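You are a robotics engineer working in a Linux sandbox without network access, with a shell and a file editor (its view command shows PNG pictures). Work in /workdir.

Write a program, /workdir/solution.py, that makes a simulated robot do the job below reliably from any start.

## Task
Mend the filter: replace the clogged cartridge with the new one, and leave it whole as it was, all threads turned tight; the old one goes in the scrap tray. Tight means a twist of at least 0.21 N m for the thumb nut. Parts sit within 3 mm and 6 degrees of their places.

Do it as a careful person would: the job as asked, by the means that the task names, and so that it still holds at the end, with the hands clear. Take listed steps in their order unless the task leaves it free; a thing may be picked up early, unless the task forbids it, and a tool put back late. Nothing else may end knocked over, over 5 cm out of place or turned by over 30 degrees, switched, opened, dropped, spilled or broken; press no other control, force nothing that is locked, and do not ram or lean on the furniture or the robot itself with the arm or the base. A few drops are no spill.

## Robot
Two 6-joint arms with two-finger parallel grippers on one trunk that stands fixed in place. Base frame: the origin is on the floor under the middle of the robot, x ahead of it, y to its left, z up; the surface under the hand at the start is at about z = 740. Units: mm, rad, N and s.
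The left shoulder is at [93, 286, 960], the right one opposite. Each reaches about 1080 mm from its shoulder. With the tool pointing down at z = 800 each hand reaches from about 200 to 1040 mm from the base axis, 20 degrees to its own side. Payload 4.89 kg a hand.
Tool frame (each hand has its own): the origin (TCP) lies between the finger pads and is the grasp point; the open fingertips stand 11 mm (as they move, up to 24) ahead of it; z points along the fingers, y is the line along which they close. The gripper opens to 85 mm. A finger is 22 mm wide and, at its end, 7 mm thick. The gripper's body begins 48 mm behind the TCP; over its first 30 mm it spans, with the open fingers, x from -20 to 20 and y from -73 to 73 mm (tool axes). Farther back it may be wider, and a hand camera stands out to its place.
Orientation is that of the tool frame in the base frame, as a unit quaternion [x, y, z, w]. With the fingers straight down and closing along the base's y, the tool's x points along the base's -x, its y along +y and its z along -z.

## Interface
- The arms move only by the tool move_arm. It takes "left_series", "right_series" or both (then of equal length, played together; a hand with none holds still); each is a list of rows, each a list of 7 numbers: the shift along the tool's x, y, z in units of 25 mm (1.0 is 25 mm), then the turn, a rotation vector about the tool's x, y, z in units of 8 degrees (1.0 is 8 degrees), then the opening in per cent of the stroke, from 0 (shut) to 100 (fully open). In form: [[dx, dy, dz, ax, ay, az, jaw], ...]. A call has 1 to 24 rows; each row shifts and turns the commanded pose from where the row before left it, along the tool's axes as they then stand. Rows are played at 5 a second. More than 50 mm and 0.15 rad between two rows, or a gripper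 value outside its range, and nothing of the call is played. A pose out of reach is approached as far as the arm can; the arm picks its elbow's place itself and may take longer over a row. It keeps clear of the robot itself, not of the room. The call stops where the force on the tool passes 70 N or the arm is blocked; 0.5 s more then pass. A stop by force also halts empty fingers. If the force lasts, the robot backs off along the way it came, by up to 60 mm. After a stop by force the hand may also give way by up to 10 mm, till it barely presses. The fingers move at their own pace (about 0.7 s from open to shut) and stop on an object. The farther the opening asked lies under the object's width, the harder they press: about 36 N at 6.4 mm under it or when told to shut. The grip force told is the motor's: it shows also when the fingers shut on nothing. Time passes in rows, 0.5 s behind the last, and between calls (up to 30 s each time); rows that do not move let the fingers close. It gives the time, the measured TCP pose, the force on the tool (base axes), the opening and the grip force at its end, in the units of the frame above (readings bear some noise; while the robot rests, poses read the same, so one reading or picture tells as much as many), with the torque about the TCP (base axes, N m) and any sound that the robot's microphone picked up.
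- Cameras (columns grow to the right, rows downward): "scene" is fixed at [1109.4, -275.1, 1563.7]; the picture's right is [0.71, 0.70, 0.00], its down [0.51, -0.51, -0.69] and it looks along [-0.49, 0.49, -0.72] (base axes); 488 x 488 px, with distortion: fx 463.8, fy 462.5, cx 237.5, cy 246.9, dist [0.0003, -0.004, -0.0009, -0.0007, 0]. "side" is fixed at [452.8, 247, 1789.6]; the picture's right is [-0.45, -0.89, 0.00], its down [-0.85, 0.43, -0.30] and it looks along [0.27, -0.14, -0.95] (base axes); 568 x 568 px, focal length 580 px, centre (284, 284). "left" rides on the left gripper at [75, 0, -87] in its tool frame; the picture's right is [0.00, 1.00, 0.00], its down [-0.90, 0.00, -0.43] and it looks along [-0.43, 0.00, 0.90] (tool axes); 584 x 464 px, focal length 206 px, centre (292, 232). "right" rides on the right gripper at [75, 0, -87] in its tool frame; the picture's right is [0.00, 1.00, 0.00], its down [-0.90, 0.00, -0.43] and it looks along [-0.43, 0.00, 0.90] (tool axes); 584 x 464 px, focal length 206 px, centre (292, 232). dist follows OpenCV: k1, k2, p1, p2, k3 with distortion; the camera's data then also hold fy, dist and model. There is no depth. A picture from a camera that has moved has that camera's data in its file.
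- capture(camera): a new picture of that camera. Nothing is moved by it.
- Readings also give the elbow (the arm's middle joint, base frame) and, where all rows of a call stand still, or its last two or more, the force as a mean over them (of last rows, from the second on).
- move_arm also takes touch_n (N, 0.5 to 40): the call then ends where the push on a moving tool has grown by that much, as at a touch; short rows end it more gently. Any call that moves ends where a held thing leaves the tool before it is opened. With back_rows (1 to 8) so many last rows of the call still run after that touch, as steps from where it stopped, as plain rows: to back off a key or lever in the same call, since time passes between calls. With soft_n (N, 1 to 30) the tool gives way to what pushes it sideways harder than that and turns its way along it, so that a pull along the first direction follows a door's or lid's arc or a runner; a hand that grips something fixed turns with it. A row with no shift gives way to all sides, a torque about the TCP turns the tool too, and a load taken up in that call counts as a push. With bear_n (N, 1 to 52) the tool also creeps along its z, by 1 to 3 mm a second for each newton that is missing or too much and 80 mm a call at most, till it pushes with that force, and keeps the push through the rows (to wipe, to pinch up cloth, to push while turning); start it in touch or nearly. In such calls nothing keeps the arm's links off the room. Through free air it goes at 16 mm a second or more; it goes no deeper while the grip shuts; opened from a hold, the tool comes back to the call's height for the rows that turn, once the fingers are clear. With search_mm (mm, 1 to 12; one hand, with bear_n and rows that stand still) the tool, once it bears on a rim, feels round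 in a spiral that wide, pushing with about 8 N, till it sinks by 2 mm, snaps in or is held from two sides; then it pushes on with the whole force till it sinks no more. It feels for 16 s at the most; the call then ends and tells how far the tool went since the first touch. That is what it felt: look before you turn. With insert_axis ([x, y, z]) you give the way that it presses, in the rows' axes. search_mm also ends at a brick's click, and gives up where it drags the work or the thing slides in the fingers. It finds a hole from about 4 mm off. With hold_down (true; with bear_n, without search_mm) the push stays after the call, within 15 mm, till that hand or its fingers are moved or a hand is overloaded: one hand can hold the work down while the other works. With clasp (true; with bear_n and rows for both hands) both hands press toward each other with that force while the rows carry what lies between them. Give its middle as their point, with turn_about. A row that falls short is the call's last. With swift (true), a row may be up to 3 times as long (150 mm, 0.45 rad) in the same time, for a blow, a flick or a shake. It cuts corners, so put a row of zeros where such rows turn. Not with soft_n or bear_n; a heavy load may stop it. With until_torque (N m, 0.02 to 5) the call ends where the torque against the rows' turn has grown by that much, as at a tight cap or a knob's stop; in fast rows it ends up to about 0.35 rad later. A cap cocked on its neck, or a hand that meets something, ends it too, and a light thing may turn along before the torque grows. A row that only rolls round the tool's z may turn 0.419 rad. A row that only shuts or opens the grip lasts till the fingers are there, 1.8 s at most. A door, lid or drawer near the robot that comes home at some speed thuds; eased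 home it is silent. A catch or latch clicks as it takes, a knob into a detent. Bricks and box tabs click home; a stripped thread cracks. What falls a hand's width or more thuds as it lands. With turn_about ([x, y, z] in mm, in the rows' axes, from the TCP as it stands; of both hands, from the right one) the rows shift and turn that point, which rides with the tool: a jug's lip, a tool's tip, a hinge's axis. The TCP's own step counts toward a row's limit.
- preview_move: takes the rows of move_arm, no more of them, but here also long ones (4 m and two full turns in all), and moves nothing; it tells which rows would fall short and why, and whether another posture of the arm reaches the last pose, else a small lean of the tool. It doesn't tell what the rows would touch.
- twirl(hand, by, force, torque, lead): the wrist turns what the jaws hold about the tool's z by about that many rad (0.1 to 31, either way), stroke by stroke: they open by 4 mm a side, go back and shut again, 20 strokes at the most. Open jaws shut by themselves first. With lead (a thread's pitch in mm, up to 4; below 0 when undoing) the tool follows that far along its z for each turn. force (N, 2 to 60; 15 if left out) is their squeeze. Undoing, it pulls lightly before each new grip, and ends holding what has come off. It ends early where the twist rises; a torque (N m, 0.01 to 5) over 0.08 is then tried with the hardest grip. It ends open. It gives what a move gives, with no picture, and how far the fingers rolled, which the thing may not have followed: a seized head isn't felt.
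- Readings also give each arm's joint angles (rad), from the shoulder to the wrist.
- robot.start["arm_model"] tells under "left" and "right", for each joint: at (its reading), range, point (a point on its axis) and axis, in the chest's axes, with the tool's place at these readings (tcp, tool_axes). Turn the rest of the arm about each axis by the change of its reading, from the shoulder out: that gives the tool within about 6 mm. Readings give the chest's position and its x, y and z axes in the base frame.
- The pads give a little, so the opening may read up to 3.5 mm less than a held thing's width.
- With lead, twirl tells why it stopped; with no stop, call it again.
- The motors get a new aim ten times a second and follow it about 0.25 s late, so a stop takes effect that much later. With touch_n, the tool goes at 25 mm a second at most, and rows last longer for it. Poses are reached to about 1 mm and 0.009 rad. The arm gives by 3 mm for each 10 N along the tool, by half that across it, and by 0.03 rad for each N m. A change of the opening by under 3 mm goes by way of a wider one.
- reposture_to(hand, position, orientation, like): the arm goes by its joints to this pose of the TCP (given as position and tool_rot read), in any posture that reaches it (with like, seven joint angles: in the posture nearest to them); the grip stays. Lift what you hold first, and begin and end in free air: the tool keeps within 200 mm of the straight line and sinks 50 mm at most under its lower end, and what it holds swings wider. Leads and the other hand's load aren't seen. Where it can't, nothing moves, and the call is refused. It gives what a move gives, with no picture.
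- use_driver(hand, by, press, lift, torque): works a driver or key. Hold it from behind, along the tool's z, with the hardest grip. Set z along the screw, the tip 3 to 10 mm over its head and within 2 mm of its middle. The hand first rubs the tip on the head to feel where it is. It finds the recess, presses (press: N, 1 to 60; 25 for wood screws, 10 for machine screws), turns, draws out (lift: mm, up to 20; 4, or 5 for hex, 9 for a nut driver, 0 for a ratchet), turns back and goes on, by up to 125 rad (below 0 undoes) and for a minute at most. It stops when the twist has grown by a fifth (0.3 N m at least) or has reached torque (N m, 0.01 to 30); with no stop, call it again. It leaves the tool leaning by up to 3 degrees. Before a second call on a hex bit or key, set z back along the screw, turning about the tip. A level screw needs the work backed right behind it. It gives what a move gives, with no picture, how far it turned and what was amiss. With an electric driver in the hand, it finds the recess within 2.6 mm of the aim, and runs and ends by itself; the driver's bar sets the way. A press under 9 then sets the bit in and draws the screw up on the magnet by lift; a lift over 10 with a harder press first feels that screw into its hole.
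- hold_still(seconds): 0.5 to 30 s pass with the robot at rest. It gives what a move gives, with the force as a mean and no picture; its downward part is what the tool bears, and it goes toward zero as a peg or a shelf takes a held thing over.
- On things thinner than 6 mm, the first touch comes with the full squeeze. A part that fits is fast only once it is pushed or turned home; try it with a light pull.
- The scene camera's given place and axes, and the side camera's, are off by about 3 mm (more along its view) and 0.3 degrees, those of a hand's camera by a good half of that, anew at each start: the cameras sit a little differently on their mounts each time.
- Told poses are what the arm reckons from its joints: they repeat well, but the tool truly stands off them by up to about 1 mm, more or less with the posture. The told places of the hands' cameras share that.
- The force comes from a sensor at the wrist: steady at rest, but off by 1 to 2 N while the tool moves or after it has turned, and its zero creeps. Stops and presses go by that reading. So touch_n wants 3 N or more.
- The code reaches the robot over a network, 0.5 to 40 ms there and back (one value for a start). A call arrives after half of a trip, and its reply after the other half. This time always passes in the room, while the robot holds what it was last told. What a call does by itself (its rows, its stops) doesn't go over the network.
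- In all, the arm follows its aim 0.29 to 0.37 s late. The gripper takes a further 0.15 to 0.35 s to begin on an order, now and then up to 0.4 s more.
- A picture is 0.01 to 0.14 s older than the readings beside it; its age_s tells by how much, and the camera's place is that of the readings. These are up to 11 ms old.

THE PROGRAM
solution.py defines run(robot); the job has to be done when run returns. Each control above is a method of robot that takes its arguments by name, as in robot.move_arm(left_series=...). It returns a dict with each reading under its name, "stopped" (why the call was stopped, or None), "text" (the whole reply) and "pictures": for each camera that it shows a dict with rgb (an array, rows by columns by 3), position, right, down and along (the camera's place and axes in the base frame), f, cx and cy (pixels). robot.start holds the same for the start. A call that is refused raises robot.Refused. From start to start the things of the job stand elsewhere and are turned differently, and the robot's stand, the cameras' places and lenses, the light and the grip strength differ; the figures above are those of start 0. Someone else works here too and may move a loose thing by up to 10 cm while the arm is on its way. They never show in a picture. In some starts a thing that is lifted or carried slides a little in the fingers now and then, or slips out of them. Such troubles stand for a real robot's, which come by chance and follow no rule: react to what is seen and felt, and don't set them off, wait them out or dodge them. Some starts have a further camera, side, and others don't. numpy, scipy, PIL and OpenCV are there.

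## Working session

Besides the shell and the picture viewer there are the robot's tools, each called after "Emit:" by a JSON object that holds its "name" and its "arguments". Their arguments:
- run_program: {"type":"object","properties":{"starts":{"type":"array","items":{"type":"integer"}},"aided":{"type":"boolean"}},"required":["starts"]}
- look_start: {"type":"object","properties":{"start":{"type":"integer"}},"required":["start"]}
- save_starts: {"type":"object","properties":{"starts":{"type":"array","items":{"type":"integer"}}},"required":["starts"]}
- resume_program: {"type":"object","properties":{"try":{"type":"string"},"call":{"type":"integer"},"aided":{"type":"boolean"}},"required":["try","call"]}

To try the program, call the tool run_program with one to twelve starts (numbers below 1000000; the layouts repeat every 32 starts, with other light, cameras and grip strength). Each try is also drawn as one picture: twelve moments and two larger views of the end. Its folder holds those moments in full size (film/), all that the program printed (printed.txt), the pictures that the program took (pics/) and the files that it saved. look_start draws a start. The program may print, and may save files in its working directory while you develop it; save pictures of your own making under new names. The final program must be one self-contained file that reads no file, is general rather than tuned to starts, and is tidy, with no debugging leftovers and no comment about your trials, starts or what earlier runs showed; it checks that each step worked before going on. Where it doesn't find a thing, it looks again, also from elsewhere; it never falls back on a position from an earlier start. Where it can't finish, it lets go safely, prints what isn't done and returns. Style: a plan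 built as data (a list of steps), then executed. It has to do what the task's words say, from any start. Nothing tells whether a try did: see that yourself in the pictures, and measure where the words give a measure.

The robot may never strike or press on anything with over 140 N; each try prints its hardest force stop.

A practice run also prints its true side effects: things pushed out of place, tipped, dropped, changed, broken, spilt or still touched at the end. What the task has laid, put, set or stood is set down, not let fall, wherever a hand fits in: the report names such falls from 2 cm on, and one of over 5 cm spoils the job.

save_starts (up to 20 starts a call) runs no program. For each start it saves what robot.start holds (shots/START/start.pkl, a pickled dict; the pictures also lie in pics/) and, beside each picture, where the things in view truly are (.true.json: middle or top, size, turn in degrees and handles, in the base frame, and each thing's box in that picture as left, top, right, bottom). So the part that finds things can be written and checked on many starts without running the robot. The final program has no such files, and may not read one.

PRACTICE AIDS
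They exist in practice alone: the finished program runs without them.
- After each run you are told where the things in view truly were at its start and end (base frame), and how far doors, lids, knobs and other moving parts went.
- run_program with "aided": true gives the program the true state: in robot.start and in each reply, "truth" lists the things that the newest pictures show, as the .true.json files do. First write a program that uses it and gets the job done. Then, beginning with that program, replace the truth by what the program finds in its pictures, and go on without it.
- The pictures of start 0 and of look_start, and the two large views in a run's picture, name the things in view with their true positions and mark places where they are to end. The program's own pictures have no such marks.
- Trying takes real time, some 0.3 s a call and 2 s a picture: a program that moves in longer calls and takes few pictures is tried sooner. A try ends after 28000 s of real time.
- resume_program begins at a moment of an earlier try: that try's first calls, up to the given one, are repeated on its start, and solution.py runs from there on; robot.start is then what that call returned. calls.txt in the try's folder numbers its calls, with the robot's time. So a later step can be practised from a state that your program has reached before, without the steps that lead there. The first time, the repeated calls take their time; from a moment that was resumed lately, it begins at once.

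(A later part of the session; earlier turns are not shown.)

```bash
cd /workdir; ls; ls dev runs | head -80; wc -l dev/*.py; cat dev/build.sh
```

```text
dev
pics
runs
shots
solution.py
start0
dev:
aided1.py
build.sh
data.py
geo.py
harness.py
head.py
job.py
lib0.py
mont.py
motion.py
test_v1.py
test_v2.py
test_v3.py
test_v4.py
vision.py

runs:
003_start0
004_start0
005_start0
006_start0
007_start0
008_start0
009_start1
009_start16
010_start13
010_start15
010_start16
010_start2
010_start20
010_start3
010_start4
010_start9
011_start16
011_start20
  147 dev/aided1.py
    9 dev/data.py
   10 dev/geo.py
   68 dev/harness.py
    6 dev/head.py
  592 dev/job.py
   51 dev/lib0.py
    9 dev/mont.py
  196 dev/motion.py
   21 dev/test_v1.py
   18 dev/test_v2.py
   28 dev/test_v3.py
   17 dev/test_v4.py
  226 dev/vision.py
 1398 total
#!/bin/bash
cd /workdir
cat dev/head.py dev/motion.py dev/vision.py dev/job.py > solution.py
[ "$1" = dev ] && cat dev/harness.py >> solution.py
[ -n "$2" ] && cat "$2" >> solution.py
python3 -c "import ast;ast.parse(open('solution.py').read())"; wc -l solution.py
```

```bash
cd /workdir; cat dev/head.py dev/motion.py
```

```text
"""Replace the water filter's clogged cartridge.

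The thumb nut, bowl and press plate come off the central rod and are stood on the table, the clogged
cartridge goes in the scrap tray, and the filter is built up again round the new one and turned tight.
Lengths are in mm, in the robot's base frame.
"""
import math
from dataclasses import dataclass

import cv2
import numpy as np
from scipy import ndimage
from scipy.optimize import least_squares
from scipy.spatial.transform import Rotation

UP = np.array([0.0, 0.0, 1.0])
TOOL_DOWN = np.diag([-1.0, 1.0, -1.0])
STROKE = 85.0
FINGERTIPS = 24.0
CAMERA = np.array([75.0, 0.0, -87.0])


class Setback(Exception):
    """A step did not work out; it may be tried again."""


class OutOfReach(Setback):
    """The working hand has no pose for a place."""


def turn(vector):
    return Rotation.from_rotvec(vector).as_matrix()


def rotvec(matrix):
    return Rotation.from_matrix(matrix).as_rotvec()


def attitude(yaw, lean):
    """Tool axes: fingers down, leaned about the closing line, then turned about the vertical."""
    return turn([0, 0, yaw]) @ turn([0, -lean, 0]) @ TOOL_DOWN


def at_height(point, z):
    return np.array([point[0], point[1], z], float)


def apart(a, b):
    return math.hypot(a[0] - b[0], a[1] - b[1])


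class Chain:
    """The arm's joints, for telling what it reaches and where its wrist then is."""

    def __init__(self, start, side):
        model = start["arm_model"][side]
        chest = np.array(start["chest axes"], float)
        origin = np.array(start["chest position"], float)
        live = [i for i, axis in enumerate(model["axis"]) if any(axis)]
        self.rest = np.array(model["at"])[live]
        self.limits = np.array(model["range"])[live]
        self.points = np.array(model["point"])[live] @ chest + origin
        axes = np.array(model["axis"])[live] @ chest
        self.axes = axes / np.linalg.norm(axes, axis=1, keepdims=True)
        self.tcp = np.array(model["tcp"]) @ chest + origin
        self.tool = (np.array(model["tool_axes"]) @ chest).T
        self.base = self.points[0]

    def forward(self, joints):
        rot, shift = np.eye(3), np.zeros(3)
        points, axes = [], []
        steps = Rotation.from_rotvec(self.axes * (joints - self.rest)[:, None]).as_matrix()
        for point, axis, step in zip(self.points, self.axes, steps):
            points.append(rot @ point + shift)
            axes.append(rot @ axis)
            shift = shift + rot @ (point - step @ point)
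            rot = rot @ step
        return np.array(points), np.array(axes), rot @ self.tcp + shift, rot @ self.tool

    def heading(self, point):
        return math.atan2(point[1] - self.base[1], point[0] - self.base[0])

    def solve(self, position, yaw, lean):
        """The joints' places with the tool at this pose, or None where it is out of easy reach."""
        swing = self.heading(position) - self.heading(self.tcp)
        rest_yaw = math.atan2(-self.tool[0, 1], self.tool[1, 1])
        joints = self.rest.copy()
        joints[0] += swing * self.axes[0, 2]
        joints[-1] += (yaw - rest_yaw - swing) * self.axes[-1, 2]
        low, high = self.limits[:, 0] + 0.12, self.limits[:, 1] - 0.12
        wanted = attitude(yaw, lean)
        for _ in range(25):
            joints = np.clip(joints, low, high)
            points, axes, tcp, tool = self.forward(joints)
            miss = np.r_[position - tcp, 300 * rotvec(wanted @ tool.T)]
            if np.linalg.norm(miss) < 0.5:
                return points
            jacobian = np.c_[np.cross(axes, tcp - points), 300 * axes].T
            step = np.linalg.solve(jacobian.T @ jacobian + 25 * np.eye(len(joints)), jacobian.T @ miss)
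            joints = joints + step * min(1.0, 0.4 / np.abs(step).max())
        return None


class Hand:
    """One arm, moved by position, yaw and lean in the base frame."""

    def __init__(self, robot, side):
        self.robot, self.side = robot, side
        self.chain = Chain(robot.start, side)
        self.yaw, self.roll = 0.0, robot.start[side + "_joint angles"][-1]
        self.read(robot.start)
        self.resync()
        self.opening = min(self.width, STROKE)
        self.mount = np.zeros(6)

    def read(self, reply):
        side = self.side
        self.position = np.array(reply[side + "_position"], float)
        self.axes = Rotation.from_quat(reply[side + "_tool_rot"]).as_matrix()
        self.twist = reply[side + "_wrist_torque"][2]
        self.width = reply[side + "_width"]
        self.rolled = reply[side + "_joint angles"][-1] - self.roll
        self.roll += self.rolled
        self.stopped = reply["stopped"]
        return reply

    def resync(self, yaw=None):
        """Take the measured pose for the commanded one, as after a stop."""
        near = self.yaw if yaw is None else yaw
        measured = math.atan2(-self.axes[0, 1], self.axes[1, 1])
        self.yaw = near + math.remainder(measured - near, math.tau)
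        self.lean = math.atan2(-self.axes[2, 0], -self.axes[2, 2])
        self.aim, self.aim_axes = self.position.copy(), self.axes.copy()

    def play(self, rows, **options):
        jaw = float(np.clip(100 * self.opening / STROKE, 0, 100))
        series = [[float(v) for v in row] + [jaw] for row in rows]
        self.read(self.robot.move_arm(**{self.side + "_series": series}, **options))

    def move(self, position, yaw=None, lean=None, step=40.0, opening=None, touch=None):
        """Go along a straight line; tell whether the whole way was gone."""
        if opening is not None:
            self.opening = opening
        start = np.r_[self.aim, self.yaw, self.lean]
        end = np.r_[position, self.yaw if yaw is None else yaw, self.lean if lean is None else lean]
        way = end - start
        count = max(1, math.ceil(np.linalg.norm(way[:3]) / step), math.ceil(np.linalg.norm(way[3:]) / 0.125))
        poses = [start + way * (k + 1) / count for k in range(count)]
        options = {"touch_n": touch} if touch else {}
        for first in range(0, count, 24):
            rows, yaw_before = [], self.yaw
            for pose in poses[first:first + 24]:
                axes = attitude(*pose[3:])
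                shift = self.aim_axes.T @ (pose[:3] - self.aim) / 25
                rows.append(np.r_[shift, np.degrees(rotvec(self.aim_axes.T @ axes)) / 8])
                self.aim, self.aim_axes, self.yaw, self.lean = pose[:3], axes, pose[3], pose[4]
            self.play(rows, **options)
            if self.stopped or np.linalg.norm(self.position - self.aim) > 5:
                self.resync((yaw_before + self.yaw) / 2)
                return False
            self.aim = self.aim + 0.4 * (self.position - self.aim)
        return True

    def trim(self, position):
        """Take out the fraction of a millimetre by which the hand stands beside a place."""
        for _ in range(3):
            miss = at_height(position - self.position, 0)
            if np.linalg.norm(miss) < 0.4:
                break
            self.move(self.aim + miss)

    def search(self):
        """Bear down lightly and feel round for the way in."""
        down = [float(v) for v in self.axes.T @ -UP]
        self.play([np.zeros(6)] * 2, bear_n=9, search_mm=3.5, insert_axis=down)
        self.resync()

    def grip(self, opening):
        self.opening = opening
        self.play([np.zeros(6)])

    def rest(self, seconds=0.5):
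        self.read(self.robot.hold_still(seconds=seconds))

    def twirl(self, **options):
        reply = self.read(self.robot.twirl(hand=self.side, **options))
        self.resync(self.yaw + self.rolled * self.chain.axes[-1, 2])
        return reply

    def outline(self, position, yaw, lean, opening):
        """Balls (x, y, z, radius) that cover the hand and wrist, or None where it can't reach."""
        joints = self.chain.solve(position, yaw, lean)
        if joints is None:
            return None
        half = opening / 2
        local = [(80, 0, -98, 22), (-45, 0, -100, 22), (0, 0, -72, 24), (0, 0, -130, 42), (0, 0, -190, 42)]
        for sign in (-1, 1):
            local += [(0, sign * (half + 4), z, 10) for z in (12, -4)]
            local += [(0, sign * (half + 16), -30, 18), (0, sign * 56, -62, 20)]
        balls = np.array(local, float)
        balls[:, :3] = balls[:, :3] @ attitude(yaw, lean).T + position
        return np.r_[balls, np.c_[joints[-3:], np.full(3, 62.0)]]
```

```bash
cd /workdir; cat dev/vision.py
```

```text
@dataclass(frozen=True)
class Kind:
    """A round part with a hole along its axis (mm)."""
    label: str
    colour: str
    radius: float
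    hole: float
    height: float
    skirt: float     # height of the side wall that has the top's colour and radius
    seat: float      # its underside over the table when it is in the filter
    grip: float      # TCP over its top when it is held


KINDS = {
    "nut": Kind("thumb nut", "white", 16.0, 3.7, 18, 11, 127, 7),
    "bowl": Kind("filter bowl", "blue", 28.5, 4.8, 93, 7, 34, -10),
    "plate": Kind("press plate", "black", 18.5, 4.8, 12, 12, 104, 13.5),
    "old": Kind("clogged cartridge", "brown", 20.5, 8.5, 70, 70, 34, -4),
    "new": Kind("new cartridge", "white", 20.5, 8.5, 70, 70, 34, -4),
}
NUT_TOP = 145.0
TRAY_SIZE, TRAY_RIM, TRAY_FLOOR = (130.0, 110.0), 30.0, 4.0

# Templates: rings of (height over the table, inner radius, outer radius, colour, weight).
FILTER_RINGS = [(NUT_TOP, 5, 14, "white", 0.45), (NUT_TOP, 19, 27, "white", -0.4),
                (127, 19, 27, "blue", 0.3), (34, 30, 38, "blue", 0.25), (0, 110, 125, "white", -0.5)]


def rings_of(kind):
    top, colour = kind.height, kind.colour
    rings = [(top, kind.hole + 1.5, kind.radius - 1, colour, 0.8), (top, kind.radius + 1.5, kind.radius + 7, colour, -0.7),
             (0, kind.radius + 8, kind.radius + 25, "wood", 0.2)]
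    if colour == "white":
        rings.append((top, 0, kind.hole - 1, colour, -0.3))
    return rings


def ramp(value, zero, one):
    return np.clip((value - zero) / (one - zero), 0, 1)


def circle(count):
    angles = (np.arange(count) + 0.5) * math.tau / count
    return np.c_[np.cos(angles), np.sin(angles), np.zeros(count)]


def lookup(image, pixels):
    pixels = pixels.astype(np.float32)
    return cv2.remap(image, pixels[..., 0], pixels[..., 1], cv2.INTER_LINEAR)


class View:
    """A picture of the hand's camera, its colours told apart relative to the table's wood."""

    def __init__(self, picture, width, mount):
        self.told_position = np.array(picture["position"], float)
        self.told_axes = np.array([picture[k] for k in ("right", "down", "along")], float).T
        self.focal, self.centre = picture["f"], np.array([picture["cx"], picture["cy"]])
        self.remount(mount)
        self.rgb = cv2.GaussianBlur(picture["rgb"].astype(np.float32), (0, 0), 0.6)
        rows, columns = np.indices(self.rgb.shape[:2])
        below, aside = rows - self.centre[1], np.abs(columns - self.centre[0])
        gap = (aside < 0.76 * width) & (below < 125)
        self.free = ((below < 13) | gap).astype(np.float32)
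        self.colours = self.classify()

    def remount(self, mount):
        self.position = self.told_position + self.told_axes @ mount[:3]
        self.axes = self.told_axes @ turn(mount[3:])

    def classify(self):
        r, g, b = np.moveaxis(np.log(self.rgb + 4), 2, 0)
        cool, red = b - r, r - g
        woody = (self.free > 0) & (cool < -0.4) & (red > 0.1) & (red < 0.55)
        if not woody.any():
            woody = self.free > 0
        cool, red, light = (v - np.median(v[woody]) for v in (cool, red, g))
        blue = ramp(cool, 0.95, 1.2)
        grey = ramp(cool, 0.2, 0.4) * (1 - blue)
        warm = ramp(np.abs(cool), 0.32, 0.2) * ramp(np.abs(red), 0.26, 0.16)
        return {"blue": blue, "red": ramp(red, 0.25, 0.4), "white": grey * ramp(light, -0.1, 0.2),
                "black": grey * ramp(light, -0.15, -0.4), "wood": warm * ramp(light, -0.75, -0.5),
                "brown": warm * ramp(light, -0.15, -0.35)}

    def project(self, points):
        local = (points - self.position) @ self.axes
        return self.centre + self.focal * local[..., :2] / np.maximum(local[..., 2:], 1.0)

    def hide(self, points):
        """Disregard the part of the picture that these points enclose."""
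        hull = cv2.convexHull(np.round(self.project(points)).astype(np.int32))
        cv2.fillConvexPoly(self.free, hull, 0.0)

    def level(self, colour, grid, z):
        """How much of the colour, and how much at all, is seen on a level grid."""
        pixels = self.project(np.dstack([grid, np.full(grid.shape[:2], z)]))
        seen = lookup(self.free, pixels)
        return lookup(self.colours[colour].astype(np.float32), pixels) * seen, seen


def grid_round(centre, reach, cell):
    steps = np.arange(-round(reach / cell), round(reach / cell) + 1) * cell
    return np.stack(np.meshgrid(centre[0] + steps, centre[1] + steps, indexing="ij"), -1)


def ring_kernel(inner, outer, cell):
    distance = np.linalg.norm(grid_round((0, 0), outer + cell, cell), axis=-1)
    kernel = ramp(distance, outer + cell / 2, outer - cell / 2) * ramp(distance, inner - cell / 2 - 0.01, inner + cell / 2)
    return (kernel / kernel.sum()).astype(np.float32)


def match_rings(views, rings, table, centre, reach, cell=2.0, avoid=()):
    """The place within reach of centre that fits the template best in all views, and its score."""
    grid = grid_round(centre, reach + max(ring[2] for ring in rings), cell)
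    total, count = np.zeros(grid.shape[:2]), np.zeros(grid.shape[:2])
    for view in views:
        score, shown = 0, None
        for height, inner, outer, colour, weight in rings:
            kernel = ring_kernel(inner, outer, cell)
            part, seen = (cv2.filter2D(m, -1, kernel) for m in view.level(colour, grid, table + height))
            score = score + weight * part / np.maximum(seen, 0.3)
            shown = seen > 0.9 if shown is None else shown
        total += score * shown
        count += shown
    score = total / (count + 0.2 * (len(views) > 1) + 1e-6)
    score[np.linalg.norm(grid - centre[:2], axis=-1) > reach] = -1
    for x, y, radius in avoid:
        score[np.linalg.norm(grid - (x, y), axis=-1) < radius] = -1
    best = np.unravel_index(np.argmax(score), score.shape)
    return grid[best], float(score[best])


def match_tray(views, table, centre, reach, cell=3.0):
    """The tray's middle, and the share of its area that shows red."""
    grid = grid_round(centre, reach + 90, cell)
    evidence = 0
    for view in views:
        red, seen = view.level("red", grid, table + 0.8 * TRAY_RIM)
        evidence = evidence + (1.5 * red - 0.5 * seen) / len(views)
    offsets, best = grid_round((0, 0), 87, cell), (-1.0, None)
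    for angle in np.radians(np.arange(0, 180, 6)):
        along = np.abs(offsets @ turn([0, 0, angle])[:2, :2])
        kernel = ramp((along - np.array(TRAY_SIZE) / 2).max(axis=-1), cell / 2, -cell / 2).astype(np.float32)
        score = cv2.filter2D(evidence, -1, kernel / kernel.sum(), borderType=cv2.BORDER_CONSTANT)
        peak = np.unravel_index(np.argmax(score), score.shape)
        if score[peak] > best[0]:
            best = (float(score[peak]), grid[peak])
    return best[1], best[0]


def edge_normals(view, points, outward):
    pixels = view.project(points)
    along = view.project(points + np.cross(UP, outward) * 0.1) - pixels
    normals = np.c_[along[:, 1], -along[:, 0]] / np.linalg.norm(along, axis=1, keepdims=True)
    facing = np.sign(np.sum(normals * (view.project(points + outward * 0.1) - pixels), axis=1))
    return pixels, normals * facing[:, None]


def silhouette(view, kind, top, outward):
    rim = top + kind.radius * outward
    wall_shows = np.sum((view.position - rim) * outward, axis=1) > 0
    return rim - np.outer(wall_shows, UP) * kind.skirt


def fit_top(view, kind, top):
    """Refine the middle of an upright part's top from its outline; also the share of it that fits."""
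    top, outward, swell = np.array(top, float), circle(96), 0.0
    steps = np.arange(-3.75, 4, 0.5)
    for scale in (2.0, 2.0, 1.5, 1.0, 1.0, 1.0):
        points = silhouette(view, kind, top, outward)
        pixels, normals = edge_normals(view, points, outward)
        samples = pixels[:, None] + normals[:, None] * (swell + steps)[:, None]
        profile = lookup(view.rgb, samples)
        inside, outside = profile[:, :3].mean(axis=1), profile[:, -3:].mean(axis=1)
        step = inside - outside
        size = np.linalg.norm(step, axis=1) + 1e-6
        share = np.clip(np.einsum("nsc,nc->ns", profile[:, 3:-3] - outside[:, None], step) / size[:, None] ** 2, 0, 1)
        miss = 0.5 * share.sum(axis=1) - 2.5
        contrast = size / (np.linalg.norm(inside + outside, axis=1) / 2 + 10)
        usable = lookup(view.free, samples).min(axis=1) * ramp(contrast, 0.12, 0.3)
        weight = np.sqrt(usable / (1 + (miss / scale) ** 2))
        slopes = [np.sum((view.project(points + d) - pixels) * normals, axis=1) for d in np.eye(3)[:2]]
        design = np.r_[np.c_[slopes[0], slopes[1], np.ones(len(miss))] * weight[:, None], 0.5 * np.eye(3)]
        change = np.linalg.lstsq(design, np.r_[miss * weight, 0, 0, -0.5 * swell], rcond=None)[0]
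        top[:2] += change[:2]
        swell += change[2]
    good = float(np.mean(usable * (np.abs(miss) < 1.6)))
    return top, good if abs(swell) < 2.5 else 0.0


def fit_mount(views, sightings, top):
    """The camera's error on its mount and the landmark's place, from views round a landmark of known height."""
    def misses(guess):
        point = np.r_[guess[6:], top[2]]
        errors = []
        for view, pixel in zip(views, sightings):
            view.remount(guess[:6])
            errors.extend((view.project(point) - pixel) / 0.25)
        return np.r_[errors, guess[:3] / 2.0, guess[3:6] / 0.004]

    result = least_squares(misses, np.r_[np.zeros(6), top[:2]], loss="soft_l1", x_scale=[1] * 3 + [0.005] * 3 + [1] * 2)
    spread = 0.25 * float(np.median(np.abs(misses(result.x)[:-6])))
    return result.x[:6], np.r_[result.x[6:], top[2]], spread


def find_slide(view, kind, top, sideways):
    """How far a held part hangs below the given top, from the edges that the fingers don't hide."""
    outward = circle(72)
    open_side = outward[np.abs(outward @ sideways) < 0.8]
    slides = np.arange(-8, 34, 0.25)
    scores = []
    for slide in slides:
        middle = top - slide * UP
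        curves = [(silhouette(view, kind, middle, open_side), open_side, 1.0),
                  (middle + kind.radius * open_side, open_side, 1.0), (middle + kind.hole * outward, outward, 0.7)]
        score = 0.0
        for points, directions, weight in curves:
            pixels, normals = edge_normals(view, points, directions)
            inner, outer = np.moveaxis(lookup(view.rgb, pixels[:, None] + normals[:, None] * [[-1.2], [1.2]]), 1, 0)
            contrast = np.linalg.norm(inner - outer, axis=1) / (np.linalg.norm(inner + outer, axis=1) / 2 + 10)
            score += weight * np.mean(np.tanh(contrast / 0.35))
        scores.append(score)
    scores = ndimage.gaussian_filter1d(scores, 2)
    return float(slides[np.argmax(scores)])
```

```bash
cd /workdir; cat dev/job.py
```

```text
TABLE = 740.0
PITCH = 1.25
TIGHT, TWIST = 0.21, 0.32
NUT_LOOSE = 7.0                     # the nut's height over its seat where its thread begins
ENTRY = {"nut": 16.0, "plate": 39.0, "bowl": 23.0, "new": 12.0}     # height over the seat where the fit gets narrow
LOW_LOOK, HIGH_LOOK = 280.0, 400.0  # camera over the table; from the higher one the hand clears the leaflet
YAWS = sorted(np.radians(np.arange(-165, 166, 15)), key=abs)
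LEANS = np.radians([0, 10, 20, 25, 30, -20, 35, -30, 40, -40, 50])


@dataclass
class Hold:
    """A part in the fingers."""
    name: str
    offset: np.ndarray      # middle of its top in the tool frame, as gripped
    seen: float = 0.0       # what find_slide gave as it was gripped
    slide: float = 0.0      # how far it has slid down since


class Job:
    def __init__(self, robot):
        self.robot = robot
        self.hands = [Hand(robot, "left"), Hand(robot, "right")]
        self.hand = self.hands[0]
        self.table = TABLE
        self.rod = self.tray = self.hold = None
        self.place = {name: "rod" for name in KINDS} | {"new": "table"}
        self.top = {}
        self.views = []

    # ---- moving

    def other_hand(self):
        return self.hands[1 - self.hands.index(self.hand)]

    def stow(self, hand):
        """Take a hand up and to its own side."""
        height = self.table + HIGH_LOOK
        base = hand.chain.base
        inward = np.array([base[0] + 390, base[1] * 1.15, height])
        hand.move(at_height(hand.aim, max(hand.aim[2], self.table + NUT_TOP + 45)))
        on_the_way = hand.aim + (inward - hand.aim) * min(1.0, 120 / max(apart(inward, hand.aim), 1.0))
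        hand.move(at_height(on_the_way, max(hand.aim[2], self.table + 260)))
        hand.move(inward, 0.0, 0.0, opening=STROKE)

    def change_hands(self):
        self.stow(self.hand)
        self.hand = self.other_hand()

    def held_top(self):
        return self.hand.position + self.hand.axes @ self.hold.offset - self.hold.slide * UP

    def tcp_for(self, top, yaw):
        """Where the TCP stands when the held part's top is at this place."""
        return top + self.hold.slide * UP - attitude(yaw, self.hand.lean) @ self.hold.offset

    def clear_height(self):
        """The TCP's height at which the hand and its load pass over the filter."""
        hang = FINGERTIPS
        if self.hold:
            hang = max(hang, self.hand.position[2] - self.held_top()[2] + KINDS[self.hold.name].height)
        return self.table + NUT_TOP + 16 + hang

    def move(self, *args, **options):
        arrived = self.hand.move(*args, **options)
        self.check_hold()
        return arrived

    def check_hold(self):
        if self.hold and self.hand.width < 2 * KINDS[self.hold.name].radius - 12:
            name = self.hold.name
            self.top[name], self.place[name], self.hold = at_height(self.hand.position, self.table), "lost", None
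            raise Setback(f"the {KINDS[name].label} slipped out of the fingers")

    def travel(self, position, yaw, lean, opening=None):
        """Up to the clear height, across, and down to a pose at or over that height."""
        hand, clear = self.hand, self.clear_height()
        if hand.aim[2] < clear - 2:
            self.move(at_height(hand.aim, clear), step=25)
        position = at_height(position, max(position[2], clear))
        across = at_height(position, max(position[2], hand.aim[2]))
        if hand.chain.solve(across, yaw, lean) is None:
            across = position
        if not any(self.move(across, yaw, lean, opening=opening) for _ in range(2)):
            raise Setback(f"the hand didn't get to {np.round(position)}: {hand.stopped}")
        if across[2] > position[2] + 1 and not self.move(position, touch=10):
            raise Setback("the hand met something on its way down")

    def obstacles(self, name, at_rod):
        """Upright cylinders (x, y, radius, top) round all that the hand mustn't touch."""
        things = [(*self.rod, 66, self.table + 35)]
        if not at_rod:
            built = [KINDS[k] for k, place in self.place.items() if place == "rod"]
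            things += [(*self.rod, 5, self.table + NUT_TOP)]
            things += [(*self.rod, kind.radius, self.table + kind.seat + kind.height) for kind in built]
        if self.tray is not None:
            things.append((*self.tray, 78, self.table + TRAY_RIM))
        for other, top in self.top.items():
            if other != name and self.place[other] in ("table", "tray"):
                things.append((top[0], top[1], KINDS[other].radius, top[2]))
        return np.array(things)

    def best_yaw(self, name, top, lean, at_rod):
        """The plainest yaw at which the hand holds a part there with room to spare, and that room."""
        kind, hand = KINDS[name], self.hand
        things = self.obstacles(name, at_rod)
        position = top + kind.grip * UP
        above = at_height(top, self.table + NUT_TOP + 20 + kind.height + kind.grip)
        best = (None, -np.inf)
        for yaw in YAWS:
            balls = hand.outline(position, yaw, lean, 2 * kind.radius + 20)
            if balls is None or hand.chain.solve(above, yaw, lean) is None:
                continue
            beside = np.linalg.norm(balls[:, None, :2] - things[:, :2], axis=2) - things[:, 2]
            over = balls[:, None, 2] - things[:, 3]
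            room = float((np.hypot(np.maximum(beside, 0), np.maximum(over, 0)) - balls[:, 3:]).min())
            if room > 8:
                return yaw, 8.0
            if room > best[1]:
                best = (yaw, room)
        return best

    def choose_grip(self, name, top, goal):
        """Yaw and lean for taking a part, such that the hand can also bring it to its goal."""
        best = (None, None, -5.0)
        for lean in LEANS[:1] if name == "nut" and goal == "rod" else LEANS:
            yaw, room = self.best_yaw(name, top, lean, self.place[name] == "rod")
            if room > best[2] and goal != "table":
                room = min(room, self.best_yaw(name, self.goal_top(name, goal), lean, goal == "rod")[1])
            if room > best[2]:
                best = (yaw, lean, room)
            if room >= 8:
                break
        if best[0] is None:
            raise OutOfReach(f"no grip brings the {KINDS[name].label} to the {goal}")
        return best[:2]

    def goal_top(self, name, goal):
        kind = KINDS[name]
        if goal == "tray":
            return at_height(self.tray, self.table + TRAY_FLOOR + kind.height)
        return at_height(self.rod, self.table + kind.seat + kind.height)

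    # ---- looking

    def look(self):
        hand = self.hand
        hand.rest()
        self.check_hold()
        view = View(self.robot.capture(camera=hand.side)["pictures"][hand.side], hand.width, hand.mount)
        if self.hold:
            kind = KINDS[self.hold.name]
            gripped = hand.position + hand.axes @ self.hold.offset
            self.hold.slide = find_slide(view, kind, gripped, hand.axes[:, 1]) - self.hold.seen
            rim = self.held_top() + (kind.radius + 4) * circle(16)
            view.hide(np.r_[rim, rim - kind.height * UP])
        return view

    def look_down_on(self, point, height, yaws=YAWS):
        """A picture with the camera straight over a point, or as near to that as the arm reaches."""
        chain = self.hand.chain
        camera = at_height(point, self.table + height)
        inward = at_height(chain.base - camera, 0) / apart(chain.base, camera)
        for back in range(0, 400, 30):
            for yaw in yaws:
                position = camera + back * inward - attitude(yaw, 0) @ CAMERA
                if chain.solve(position, yaw, 0.0) is not None:
                    self.travel(position, yaw, 0.0, opening=STROKE)
                    return self.look()
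        raise OutOfReach(f"the camera doesn't get over {np.round(point[:2])}")

    def look_around(self, centre, wide):
        """Pictures from high over a place and its surroundings."""
        span = 300 if wide else 190
        offsets = [(-span / 2, span), (span / 4, 0), (-span / 2, -span)] + [(-span, 0)] * wide
        return [self.look_down_on(centre[:2] + offset, HIGH_LOOK, YAWS[:1]) for offset in offsets]

    def taken(self, name):
        """Circles in which another thing than this part is known to stand."""
        others = [(*top[:2], 25) for other, top in self.top.items() if other != name and self.place[other] == "table"]
        return others + [(*self.rod, 55)]

    def spot(self, name, view, guess):
        """The top of a part that stands near guess in this view, or None."""
        kind = KINDS[name]
        place, score = match_rings([view], rings_of(kind), self.table, guess, 125, 1.5, self.taken(name))
        if score < 0.55:
            return None
        top, good = fit_top(view, kind, at_height(place, self.table + kind.height))
        return top if good > 0.6 else None

    def guesses(self, name):
        """Places to look for a part, each with the camera's height: first where it was, then farther."""
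        if name in self.top:
            yield self.top[name], LOW_LOOK
            yield self.top[name], HIGH_LOOK
        for wide in (False, True):
            views, tried = self.look_around(self.rod, wide), self.taken(name)
            for _ in range(2):
                place, score = match_rings(views, rings_of(KINDS[name]), self.table, self.rod, 550, 2.5, tried)
                if score > 0.3:
                    tried.append((*place, 40))
                    yield place, HIGH_LOOK

    def locate(self, name):
        """Find a part on the table, till it stands still right under the camera."""
        for guess, height in self.guesses(name):
            for _ in range(5):
                view = self.look_down_on(guess, height)
                top = self.spot(name, view, guess)
                if top is None:
                    break
                if height == LOW_LOOK and apart(top, guess) < 8:
                    self.top[name], self.place[name] = top, "table"
                    self.follow_others(name, view)
                    return top
                guess, height = top, LOW_LOOK
        raise Setback(f"the {KINDS[name].label} is nowhere to be seen")

    def follow_others(self, name, view):
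        for other, top in self.top.items():
            if other != name and self.place[other] == "table":
                found = self.spot(other, view, top)
                self.top[other] = top if found is None else found

    def locate_tray(self):
        for wide in (None, False, True):
            if wide is None and self.tray is None:
                continue
            if wide is not None:
                self.tray = match_tray(self.look_around(self.rod, wide), self.table, self.rod, 600)[0]
            for _ in range(3):
                place, score = match_tray([self.look_down_on(self.tray, HIGH_LOOK)], self.table, self.tray, 150)
                if score < 0.4:
                    break
                shift, self.tray = apart(place, self.tray), place
                if shift < 25 and score > 0.7:
                    return
        raise Setback("the scrap tray is nowhere to be seen")

    def free_spot(self, name, view, chains):
        """Bare table near the filter that these arms reach, away from all other things."""
        cell = 10.0
        grid = grid_round(self.rod, 400, cell)
        bare = cv2.filter2D(view.level("wood", grid, self.table)[0], -1, ring_kernel(0, 45, cell))
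        others = [(top, 115) for other, top in self.top.items() if other != name and self.place[other] == "table"]
        for centre, radius in others + [(self.rod, 145)] + [(self.tray, 150)] * (self.tray is not None):
            bare[np.linalg.norm(grid - centre[:2], axis=-1) < radius] = 0
        bare[grid[..., 0] > self.rod[0] + 20] = 0
        towards = np.mean([chain.base[1] for chain in chains]) - self.rod[1]
        liked = self.rod + (-70, math.copysign(150, towards))
        for place in sorted(grid[bare > 0.95], key=lambda place: apart(place, liked)):
            above = at_height(place, self.clear_height())
            if all(chain.solve(above + 25 * UP, 0.0, 0.0) is not None for chain in chains):
                return place
        return None

    # ---- taking and putting

    def close_on(self, name, top):
        """Shut the fingers on a part and check that it is between them as expected."""
        hand, kind = self.hand, KINDS[name]
        hand.grip(0)
        if abs(hand.width - 2 * kind.radius) < 3.5:
            self.note_hold(name, top)
            if abs(self.hold.seen) < 4.5:
                return
        self.hold = None
        hand.grip(2 * kind.radius + 20)
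        raise Setback(f"the {kind.label} wasn't between the fingers as expected")

    def note_hold(self, name, top):
        hand = self.hand
        offset = hand.axes.T @ (top - hand.position)
        offset[1] = 0.0
        self.hold = Hold(name, offset)
        self.look()
        self.hold.seen, self.hold.slide = self.hold.slide, 0.0

    def lower_round(self, name, top, yaw, lean):
        """Bring the open fingers round a part; on the table, only if it still stands there."""
        kind = KINDS[name]
        position = top + kind.grip * UP
        self.travel(position, yaw, lean, opening=2 * kind.radius + 20)
        if self.place[name] == "table":
            if not self.move(top + (FINGERTIPS + 14) * UP, touch=8):
                raise Setback(f"the hand met something over the {kind.label}")
            again, good = fit_top(self.look(), kind, top)
            if good < 0.45 or apart(again, top) > 2.5:
                raise Setback(f"the {kind.label} isn't where it was")
            top = (top + again) / 2
            position = top + kind.grip * UP
        if not self.move(position, touch=6):
            raise Setback(f"the fingers met something at the {kind.label}")
        self.hand.trim(position)
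        return top

    def unscrew(self):
        hand = self.hand
        self.lower_round("nut", self.nut_top(), 0.0, 0.0)
        for _ in range(6):
            reason = hand.twirl(by=-31, lead=-PITCH)["stopped"]
            if reason:
                break
        if abs(hand.width - 2 * KINDS["nut"].radius) > 3.5:
            hand.opening = hand.width
            raise Setback(f"the thumb nut didn't come off: {reason}")
        hand.opening = 0
        self.note_hold("nut", hand.position - KINDS["nut"].grip * UP)
        self.hold.seen, self.hold.slide = 0.0, self.hold.seen

    def nut_top(self):
        """Touch the nut's top with the shut fingers."""
        hand = self.hand
        touching = at_height(self.rod, self.table + NUT_TOP + FINGERTIPS)
        self.travel(touching + 24 * UP, 0.0, 0.0, opening=0)
        hand.grip(0)
        if self.move(touching - 10 * UP, step=2, touch=3):
            raise Setback("the thumb nut wasn't felt on the filter")
        top = at_height(self.rod, hand.position[2] - FINGERTIPS)
        self.move(hand.aim + 12 * UP)
        return top

    def take(self, name, goal):
        if self.place[name] == "rod" and name == "nut":
            self.unscrew()
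        else:
            top = self.goal_top(name, "rod") if self.place[name] == "rod" else self.locate(name)
            top = self.lower_round(name, top, *self.choose_grip(name, top, goal))
            self.close_on(name, top)
        self.place[name] = "hand"

    def lift(self):
        """Raise the held part till it is seen to hang clear over the rod."""
        for _ in range(4):
            if self.hand.position[2] < self.clear_height() - 3:
                self.move(at_height(self.hand.aim, self.clear_height()), step=10)
            view = self.look()
            if self.hand.position[2] > self.clear_height() - 6:
                return view
        raise Setback(f"the {KINDS[self.hold.name].label} doesn't come clear")

    def bring_over(self, top, at_rod):
        name = self.hold.name
        yaw, room = self.best_yaw(name, top, self.hand.lean, at_rod)
        if room < -5:
            raise Setback(f"the hand doesn't get the {KINDS[name].label} there as it holds it")
        self.travel(self.tcp_for(top, yaw), yaw, self.hand.lean)
        return self.look()

    def sink(self, top, brake=5.0):
        """Lower the held part till it bears on something; tell how far over the given top it is then."""
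        hand = self.hand
        height = self.tcp_for(top, hand.yaw)[2]
        if hand.aim[2] < height + brake + 1 or self.move(at_height(hand.aim, height + brake), touch=5):
            self.move(at_height(hand.aim, height - 6), step=2, touch=3.5)
        bears = bool(hand.stopped)
        self.look()
        return self.held_top()[2] - top[2] if bears else -np.inf

    def release(self, place):
        hand, name = self.hand, self.hold.name
        self.top[name], self.place[name], self.hold = self.held_top(), place, None
        hand.grip(2 * KINDS[name].radius + 18)
        self.move(at_height(hand.aim, self.clear_height()), step=20)

    def set_down(self, top, place):
        for _ in range(3):
            if abs(self.sink(top)) < 3.2:
                return self.release(place)
        raise Setback(f"the {KINDS[self.hold.name].label} didn't come to stand on the {place}")

    def put_on_table(self, chains=None):
        name, view = self.hold.name, self.lift()
        for _ in range(3):
            place = self.free_spot(name, view, chains or [self.hand.chain])
            if place is not None:
                top = at_height(place, self.table + KINDS[name].height)
                self.bring_over(top, False)
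                return self.set_down(top, "table")
            inward = self.hand.chain.base - self.hand.aim
            self.move(self.hand.aim + at_height(inward, 0) * 0.1 + 35 * UP)
            view = self.look()
        raise Setback("there is no bare spot on the table")

    def put_in_tray(self):
        self.lift()
        for _ in range(4):
            top = self.goal_top(self.hold.name, "tray")
            place, score = match_tray([self.bring_over(top, False)], self.table, self.tray, 150)
            if score < 0.25:
                break
            shift, self.tray = apart(place, self.tray), place
            if shift < 12:
                return self.set_down(top, "tray")
        raise Setback("the scrap tray isn't where it was")

    def put_on_rod(self):
        hand, name = self.hand, self.hold.name
        kind = KINDS[name]
        seated = self.goal_top(name, "rod")
        top = seated + (NUT_LOOSE if name == "nut" else 0) * UP
        self.lift()
        self.bring_over(top, True)
        if abs(self.hold.slide) > min(10, kind.height / 3.5):
            raise Setback(f"the {kind.label} has slid too far in the fingers")
        if self.move(self.tcp_for(seated + (ENTRY[name] + 6) * UP, hand.yaw), touch=5):
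            hand.trim(self.tcp_for(top, hand.yaw))
        for _ in range(4):
            over = self.sink(top)
            if abs(over) < 2.8:
                break
            if over > 0:
                hand.search()
                self.move(hand.aim + 1.0 * UP)
        else:
            raise Setback(f"the {kind.label} doesn't go down onto its seat")
        if name == "nut":
            self.place[name], self.hold = "rod", None
        else:
            self.release("rod")

    # ---- the plan's steps

    def find_filter(self):
        """Find the filter from above and take the hand on its side for the work."""
        self.stow(self.other_hand())
        middle, tried = np.array([720.0, 60.0]), []
        for wide in (False, True):
            self.views = self.look_around(middle, wide)
            for _ in range(3):
                guess = match_rings(self.views, FILTER_RINGS, self.table, middle, 520, 3.0, tried)[0]
                view = self.look_down_on(guess, HIGH_LOOK)
                place, score = match_rings([view], FILTER_RINGS, self.table, guess, 40, 1.5)
                if score > 0.55:
                    self.rod = place
                    self.views.append(view)
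                    if apart(place, self.other_hand().chain.base) < apart(place, self.hand.chain.base):
                        self.change_hands()
                    return
                tried.append((*guess, 50))
        raise Setback("the filter is nowhere to be seen")

    def gauge_filter(self):
        """Measure the rod's place and the camera's seat on the hand, by looking at the nut from all sides."""
        hand, views, sightings = self.hand, [], []
        stations = [(0, 260, 30), (-90, 200, 20), (-150, 260, 75), (0, 190, 75), (150, 215, 75), (90, 200, 20), (0, 190, 0)]
        for yaw, height, ahead in stations:
            yaw = math.radians(yaw)
            position = at_height(self.rod, self.table + height) - attitude(yaw, 0)[:, 0] * ahead
            options = [(position + step * (at_height(hand.chain.base, position[2]) - position), yaw * share)
                       for step in np.arange(0, 0.15, 0.015) for share in (1.0, 0.85)]
            pose = next((pose for pose in options if hand.chain.solve(*pose, 0.0) is not None), None)
            if pose is None:
                continue
            self.travel(*pose, 0.0, opening=STROKE)
            view = self.look()
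            self.views.append(view)
            place, score = match_rings([view], FILTER_RINGS[:3], self.table, self.rod, 15, 1.0)
            top, good = fit_top(view, KINDS["nut"], at_height(place, self.table + NUT_TOP))
            if score > 0.3 and good > 0.6:
                views.append(view)
                sightings.append(view.project(top))
        if len(views) < 4:
            raise Setback("the thumb nut wasn't seen from enough sides")
        self.rod = fit_mount(views, sightings, at_height(self.rod, self.table + NUT_TOP))[1][:2]
        felt = self.nut_top()
        mount, top, spread = fit_mount(views, sightings, felt)
        if spread > 0.6:
            raise Setback("the views of the thumb nut don't agree")
        hand.mount, self.rod, self.table = mount, top[:2], felt[2] - NUT_TOP

    def note_things(self):
        """Note where the tray and the new cartridge stand, to keep clear of them."""
        place, score = match_tray(self.views[:4], self.table, self.rod, 600)
        if score > 0.3:
            self.tray = place
        kind = KINDS["new"]
        place, score = match_rings(self.views, rings_of(kind), self.table, self.rod, 450, 2.0, self.taken("new"))
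        if score > 0.4:
            self.top["new"] = at_height(place, self.table + kind.height)
        self.views = []

    def shift(self, name, goal):
        """Bring a part from where it is to the table, the tray or its seat on the rod."""
        if self.place[name] == goal:
            return
        if goal == "tray":
            self.locate_tray()
        try:
            self.take(name, goal)
        except OutOfReach:
            return self.relay(name, goal)
        {"table": self.put_on_table, "tray": self.put_in_tray, "rod": self.put_on_rod}[goal]()

    def relay(self, name, goal):
        """Pass a part between the hands by way of the table."""
        chains = [hand.chain for hand in self.hands]
        if goal == "tray":
            self.take(name, "table")
            self.put_on_table(chains)
        self.change_hands()
        try:
            if goal == "tray":
                self.locate_tray()
                self.take(name, "tray")
                return self.put_in_tray()
            self.take(name, "table")
            self.put_on_table(chains)
        finally:
            self.free_hand()
            self.change_hands()
        self.shift(name, goal)

    def tighten(self):
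        hand = self.hand
        for _ in range(5):
            reason = hand.twirl(by=31, lead=PITCH, torque=TWIST)["stopped"]
            if reason:
                break
        hand.grip(2 * KINDS["nut"].radius + 20)
        height = self.nut_top()[2] - self.table - NUT_TOP
        if abs(height) > 1.5:
            raise Setback(f"the thumb nut stands {height:.1f} mm off its seat: {reason}")

    def free_hand(self):
        """Set down whatever is held, and raise the hand."""
        for _ in range(2):
            if self.hold:
                try:
                    self.put_on_table()
                except Setback as setback:
                    print(setback)
        if self.hold:
            self.move(at_height(self.hand.aim, self.table), step=4, touch=4)
            self.release("lost")
        self.hand.grip(max(self.hand.opening, self.hand.width))
        self.hand.move(at_height(self.hand.aim, max(self.hand.aim[2], self.clear_height())), step=20)

    def withdraw(self):
        self.stow(self.hand)


@dataclass(frozen=True)
class Step:
    text: str
    action: str
    arguments: tuple = ()
    tries: int = 5


def shift_step(name, goal):
    where = {"table": "aside", "tray": "in the scrap tray", "rod": "on the filter"}[goal]
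    return Step(f"put the {KINDS[name].label} {where}", "shift", (name, goal))


def build_plan():
    covers = ["nut", "bowl", "plate"]
    return [
        Step("find the filter", "find_filter", tries=2),
        Step("measure the filter's place", "gauge_filter", tries=3),
        Step("note what stands round it", "note_things"),
        *[shift_step(name, "table") for name in covers],
        shift_step("old", "tray"),
        shift_step("new", "rod"),
        *[shift_step(name, "rod") for name in reversed(covers)],
        Step("turn the thumb nut tight", "tighten", tries=1),
        Step("take the hand away", "withdraw"),
    ]


def perform(job, step):
    for _ in range(step.tries):
        try:
            getattr(job, step.action)(*step.arguments)
            return True
        except (Setback, job.robot.Refused) as setback:
            print(f"{step.text}: {setback}")
            job.free_hand()
    return False


def run(robot):
    job, plan = Job(robot), build_plan()
    for index, step in enumerate(plan):
        if not perform(job, step):
            job.withdraw()
            print("Not done: " + "; ".join(rest.text for rest in plan[index:-1]))
            return
    print("The filter is mended.")
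```

```bash
cd /workdir; cat dev/harness.py
```

```text
# ---------------- practice harness (logging only) ----------------
import json as _json, functools as _ft, time as _time, traceback as _tb
np.set_printoptions(precision=1, suppress=True, linewidth=220)
_NAMES = {'nut':'thumb nut','bowl':'filter bowl','plate':'press plate','old':'clogged cartridge','new':'new cartridge'}
_log = open('log.txt', 'w'); _S = {'t': 0, 'truth': {}, 'n': 0, 'job': None, 'depth': 0, 'off': None}
def _L(*a): print(f"[{_S['t']:6.1f}]" + ' ' * _S['depth'], *a, file=_log, flush=True)
def _truth(rep):
    t = rep.get('truth') or []
    for x in (t.get('things', t) if isinstance(t, dict) else t):
        c = np.array(x.get('centre', x.get('top'))); k = x['name']; old = _S['truth'].get(k); job = _S['job']
        held = job and job.hold and _NAMES[job.hold.name] == k
        if old and not held and not old.get('held') and np.linalg.norm(old['c'] - c) > 3.5 and k != 'scrap': _L('TRUE moved', k, old['c'], c, 'tilt', x.get('tilt'))
        _S['truth'][k] = dict(x, c=c, held=held)
_read0 = Hand.read
def _read(self, reply):
    _S['t'] = reply['time']; r = _read0(self, reply); _truth(reply)
    s = reply['stopped']
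    if s and 'changed by as much' not in s: _L('stopped:', s[:130], self.position)
    return r
Hand.read = _read
def _wrap(cls, name, after=None):
    f = getattr(cls, name)
    @_ft.wraps(f)
    def g(self, *a, **k):
        _S['depth'] += 1
        try: r = f(self, *a, **k)
        finally: _S['depth'] -= 1
        _L(name, *[x for x in a if not isinstance(x, (View, list))], k or '', '->', after(self, r, *a) if after else r)
        return r
    setattr(cls, name, g)
def _true_top(name):
    x = _S['truth'].get(_NAMES[name]); return None if x is None else x['c'] + [0, 0, KINDS[name].height / 2]
def _err(name, top):
    t = _true_top(name); return '' if t is None or top is None else f" err {top - t} tilt {_S['truth'][_NAMES[name]]['tilt']}"
_look0 = Job.look
def _look(self):
    rb = self.robot; job = self
    class P:
        def capture(_, camera):
            rep = rb.capture(camera=camera); _truth(rep); c = rep['pictures'][camera]; _S['n'] += 1
            f = f"v{_S['n']:03d}"; cv2.imwrite(f + '.png', c['rgb'][:, :, ::-1])
            _json.dump({**{k: (v.tolist() if hasattr(v, 'tolist') else v) for k, v in c.items() if k != 'rgb'}, 'tcp': job.hand.position.tolist(), 'axes': job.hand.axes.tolist(), 'width': job.hand.width, 'mount': job.hand.mount.tolist(), 'table': job.table, 'truth': rep.get('truth') or []}, open(f + '.json', 'w'))
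            return rep
    self.robot = P()
    try: v = _look0(self)
    finally: self.robot = rb
    h = self.hand
    _L(f"look v{_S['n']:03d}", h.side[0], h.position, np.degrees([h.yaw, h.lean]).round(), (f"{self.hold.name} w{h.width} slide {self.hold.slide:.1f}" + _err(self.hold.name, self.held_top())) if self.hold else '')
    return v
Job.look = _look
_wrap(Job, 'spot', lambda s, r, name, *a: f"{r}" + _err(name, r))
for _n in ('choose_grip',): _wrap(Job, _n, lambda s, r, *a: np.degrees(r).round())
for _n in ('sink', 'nut_top', 'free_spot', 'release', 'shift', 'change_hands'): _wrap(Job, _n)
_wrap(Job, 'locate_tray', lambda s, r: s.tray)
_wrap(Job, 'find_filter', lambda s, r: s.rod)
_wrap(Job, 'note_things', lambda s, r: (s.tray, s.top))
_wrap(Job, 'gauge_filter', lambda s, r: (s.rod, round(s.table, 1), s.hand.mount[:3], np.degrees(s.hand.mount[3:]).round(2)))
_wrap(Hand, 'search', lambda s, r: (print('search', end='; '), s.position)[1])
_wrap(Hand, 'twirl', lambda s, r: (r.get('fingers rolled'), r['stopped'], s.position, s.width))
_init0 = Job.__init__
def _init(self, robot): _init0(self, robot); _S['job'] = self; _truth(robot.start)
Job.__init__ = _init
_print0 = print
def print(*a, **k):
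    _print0(*a, **k)
    if 'file' not in k: _L('PRINT', *a)
```

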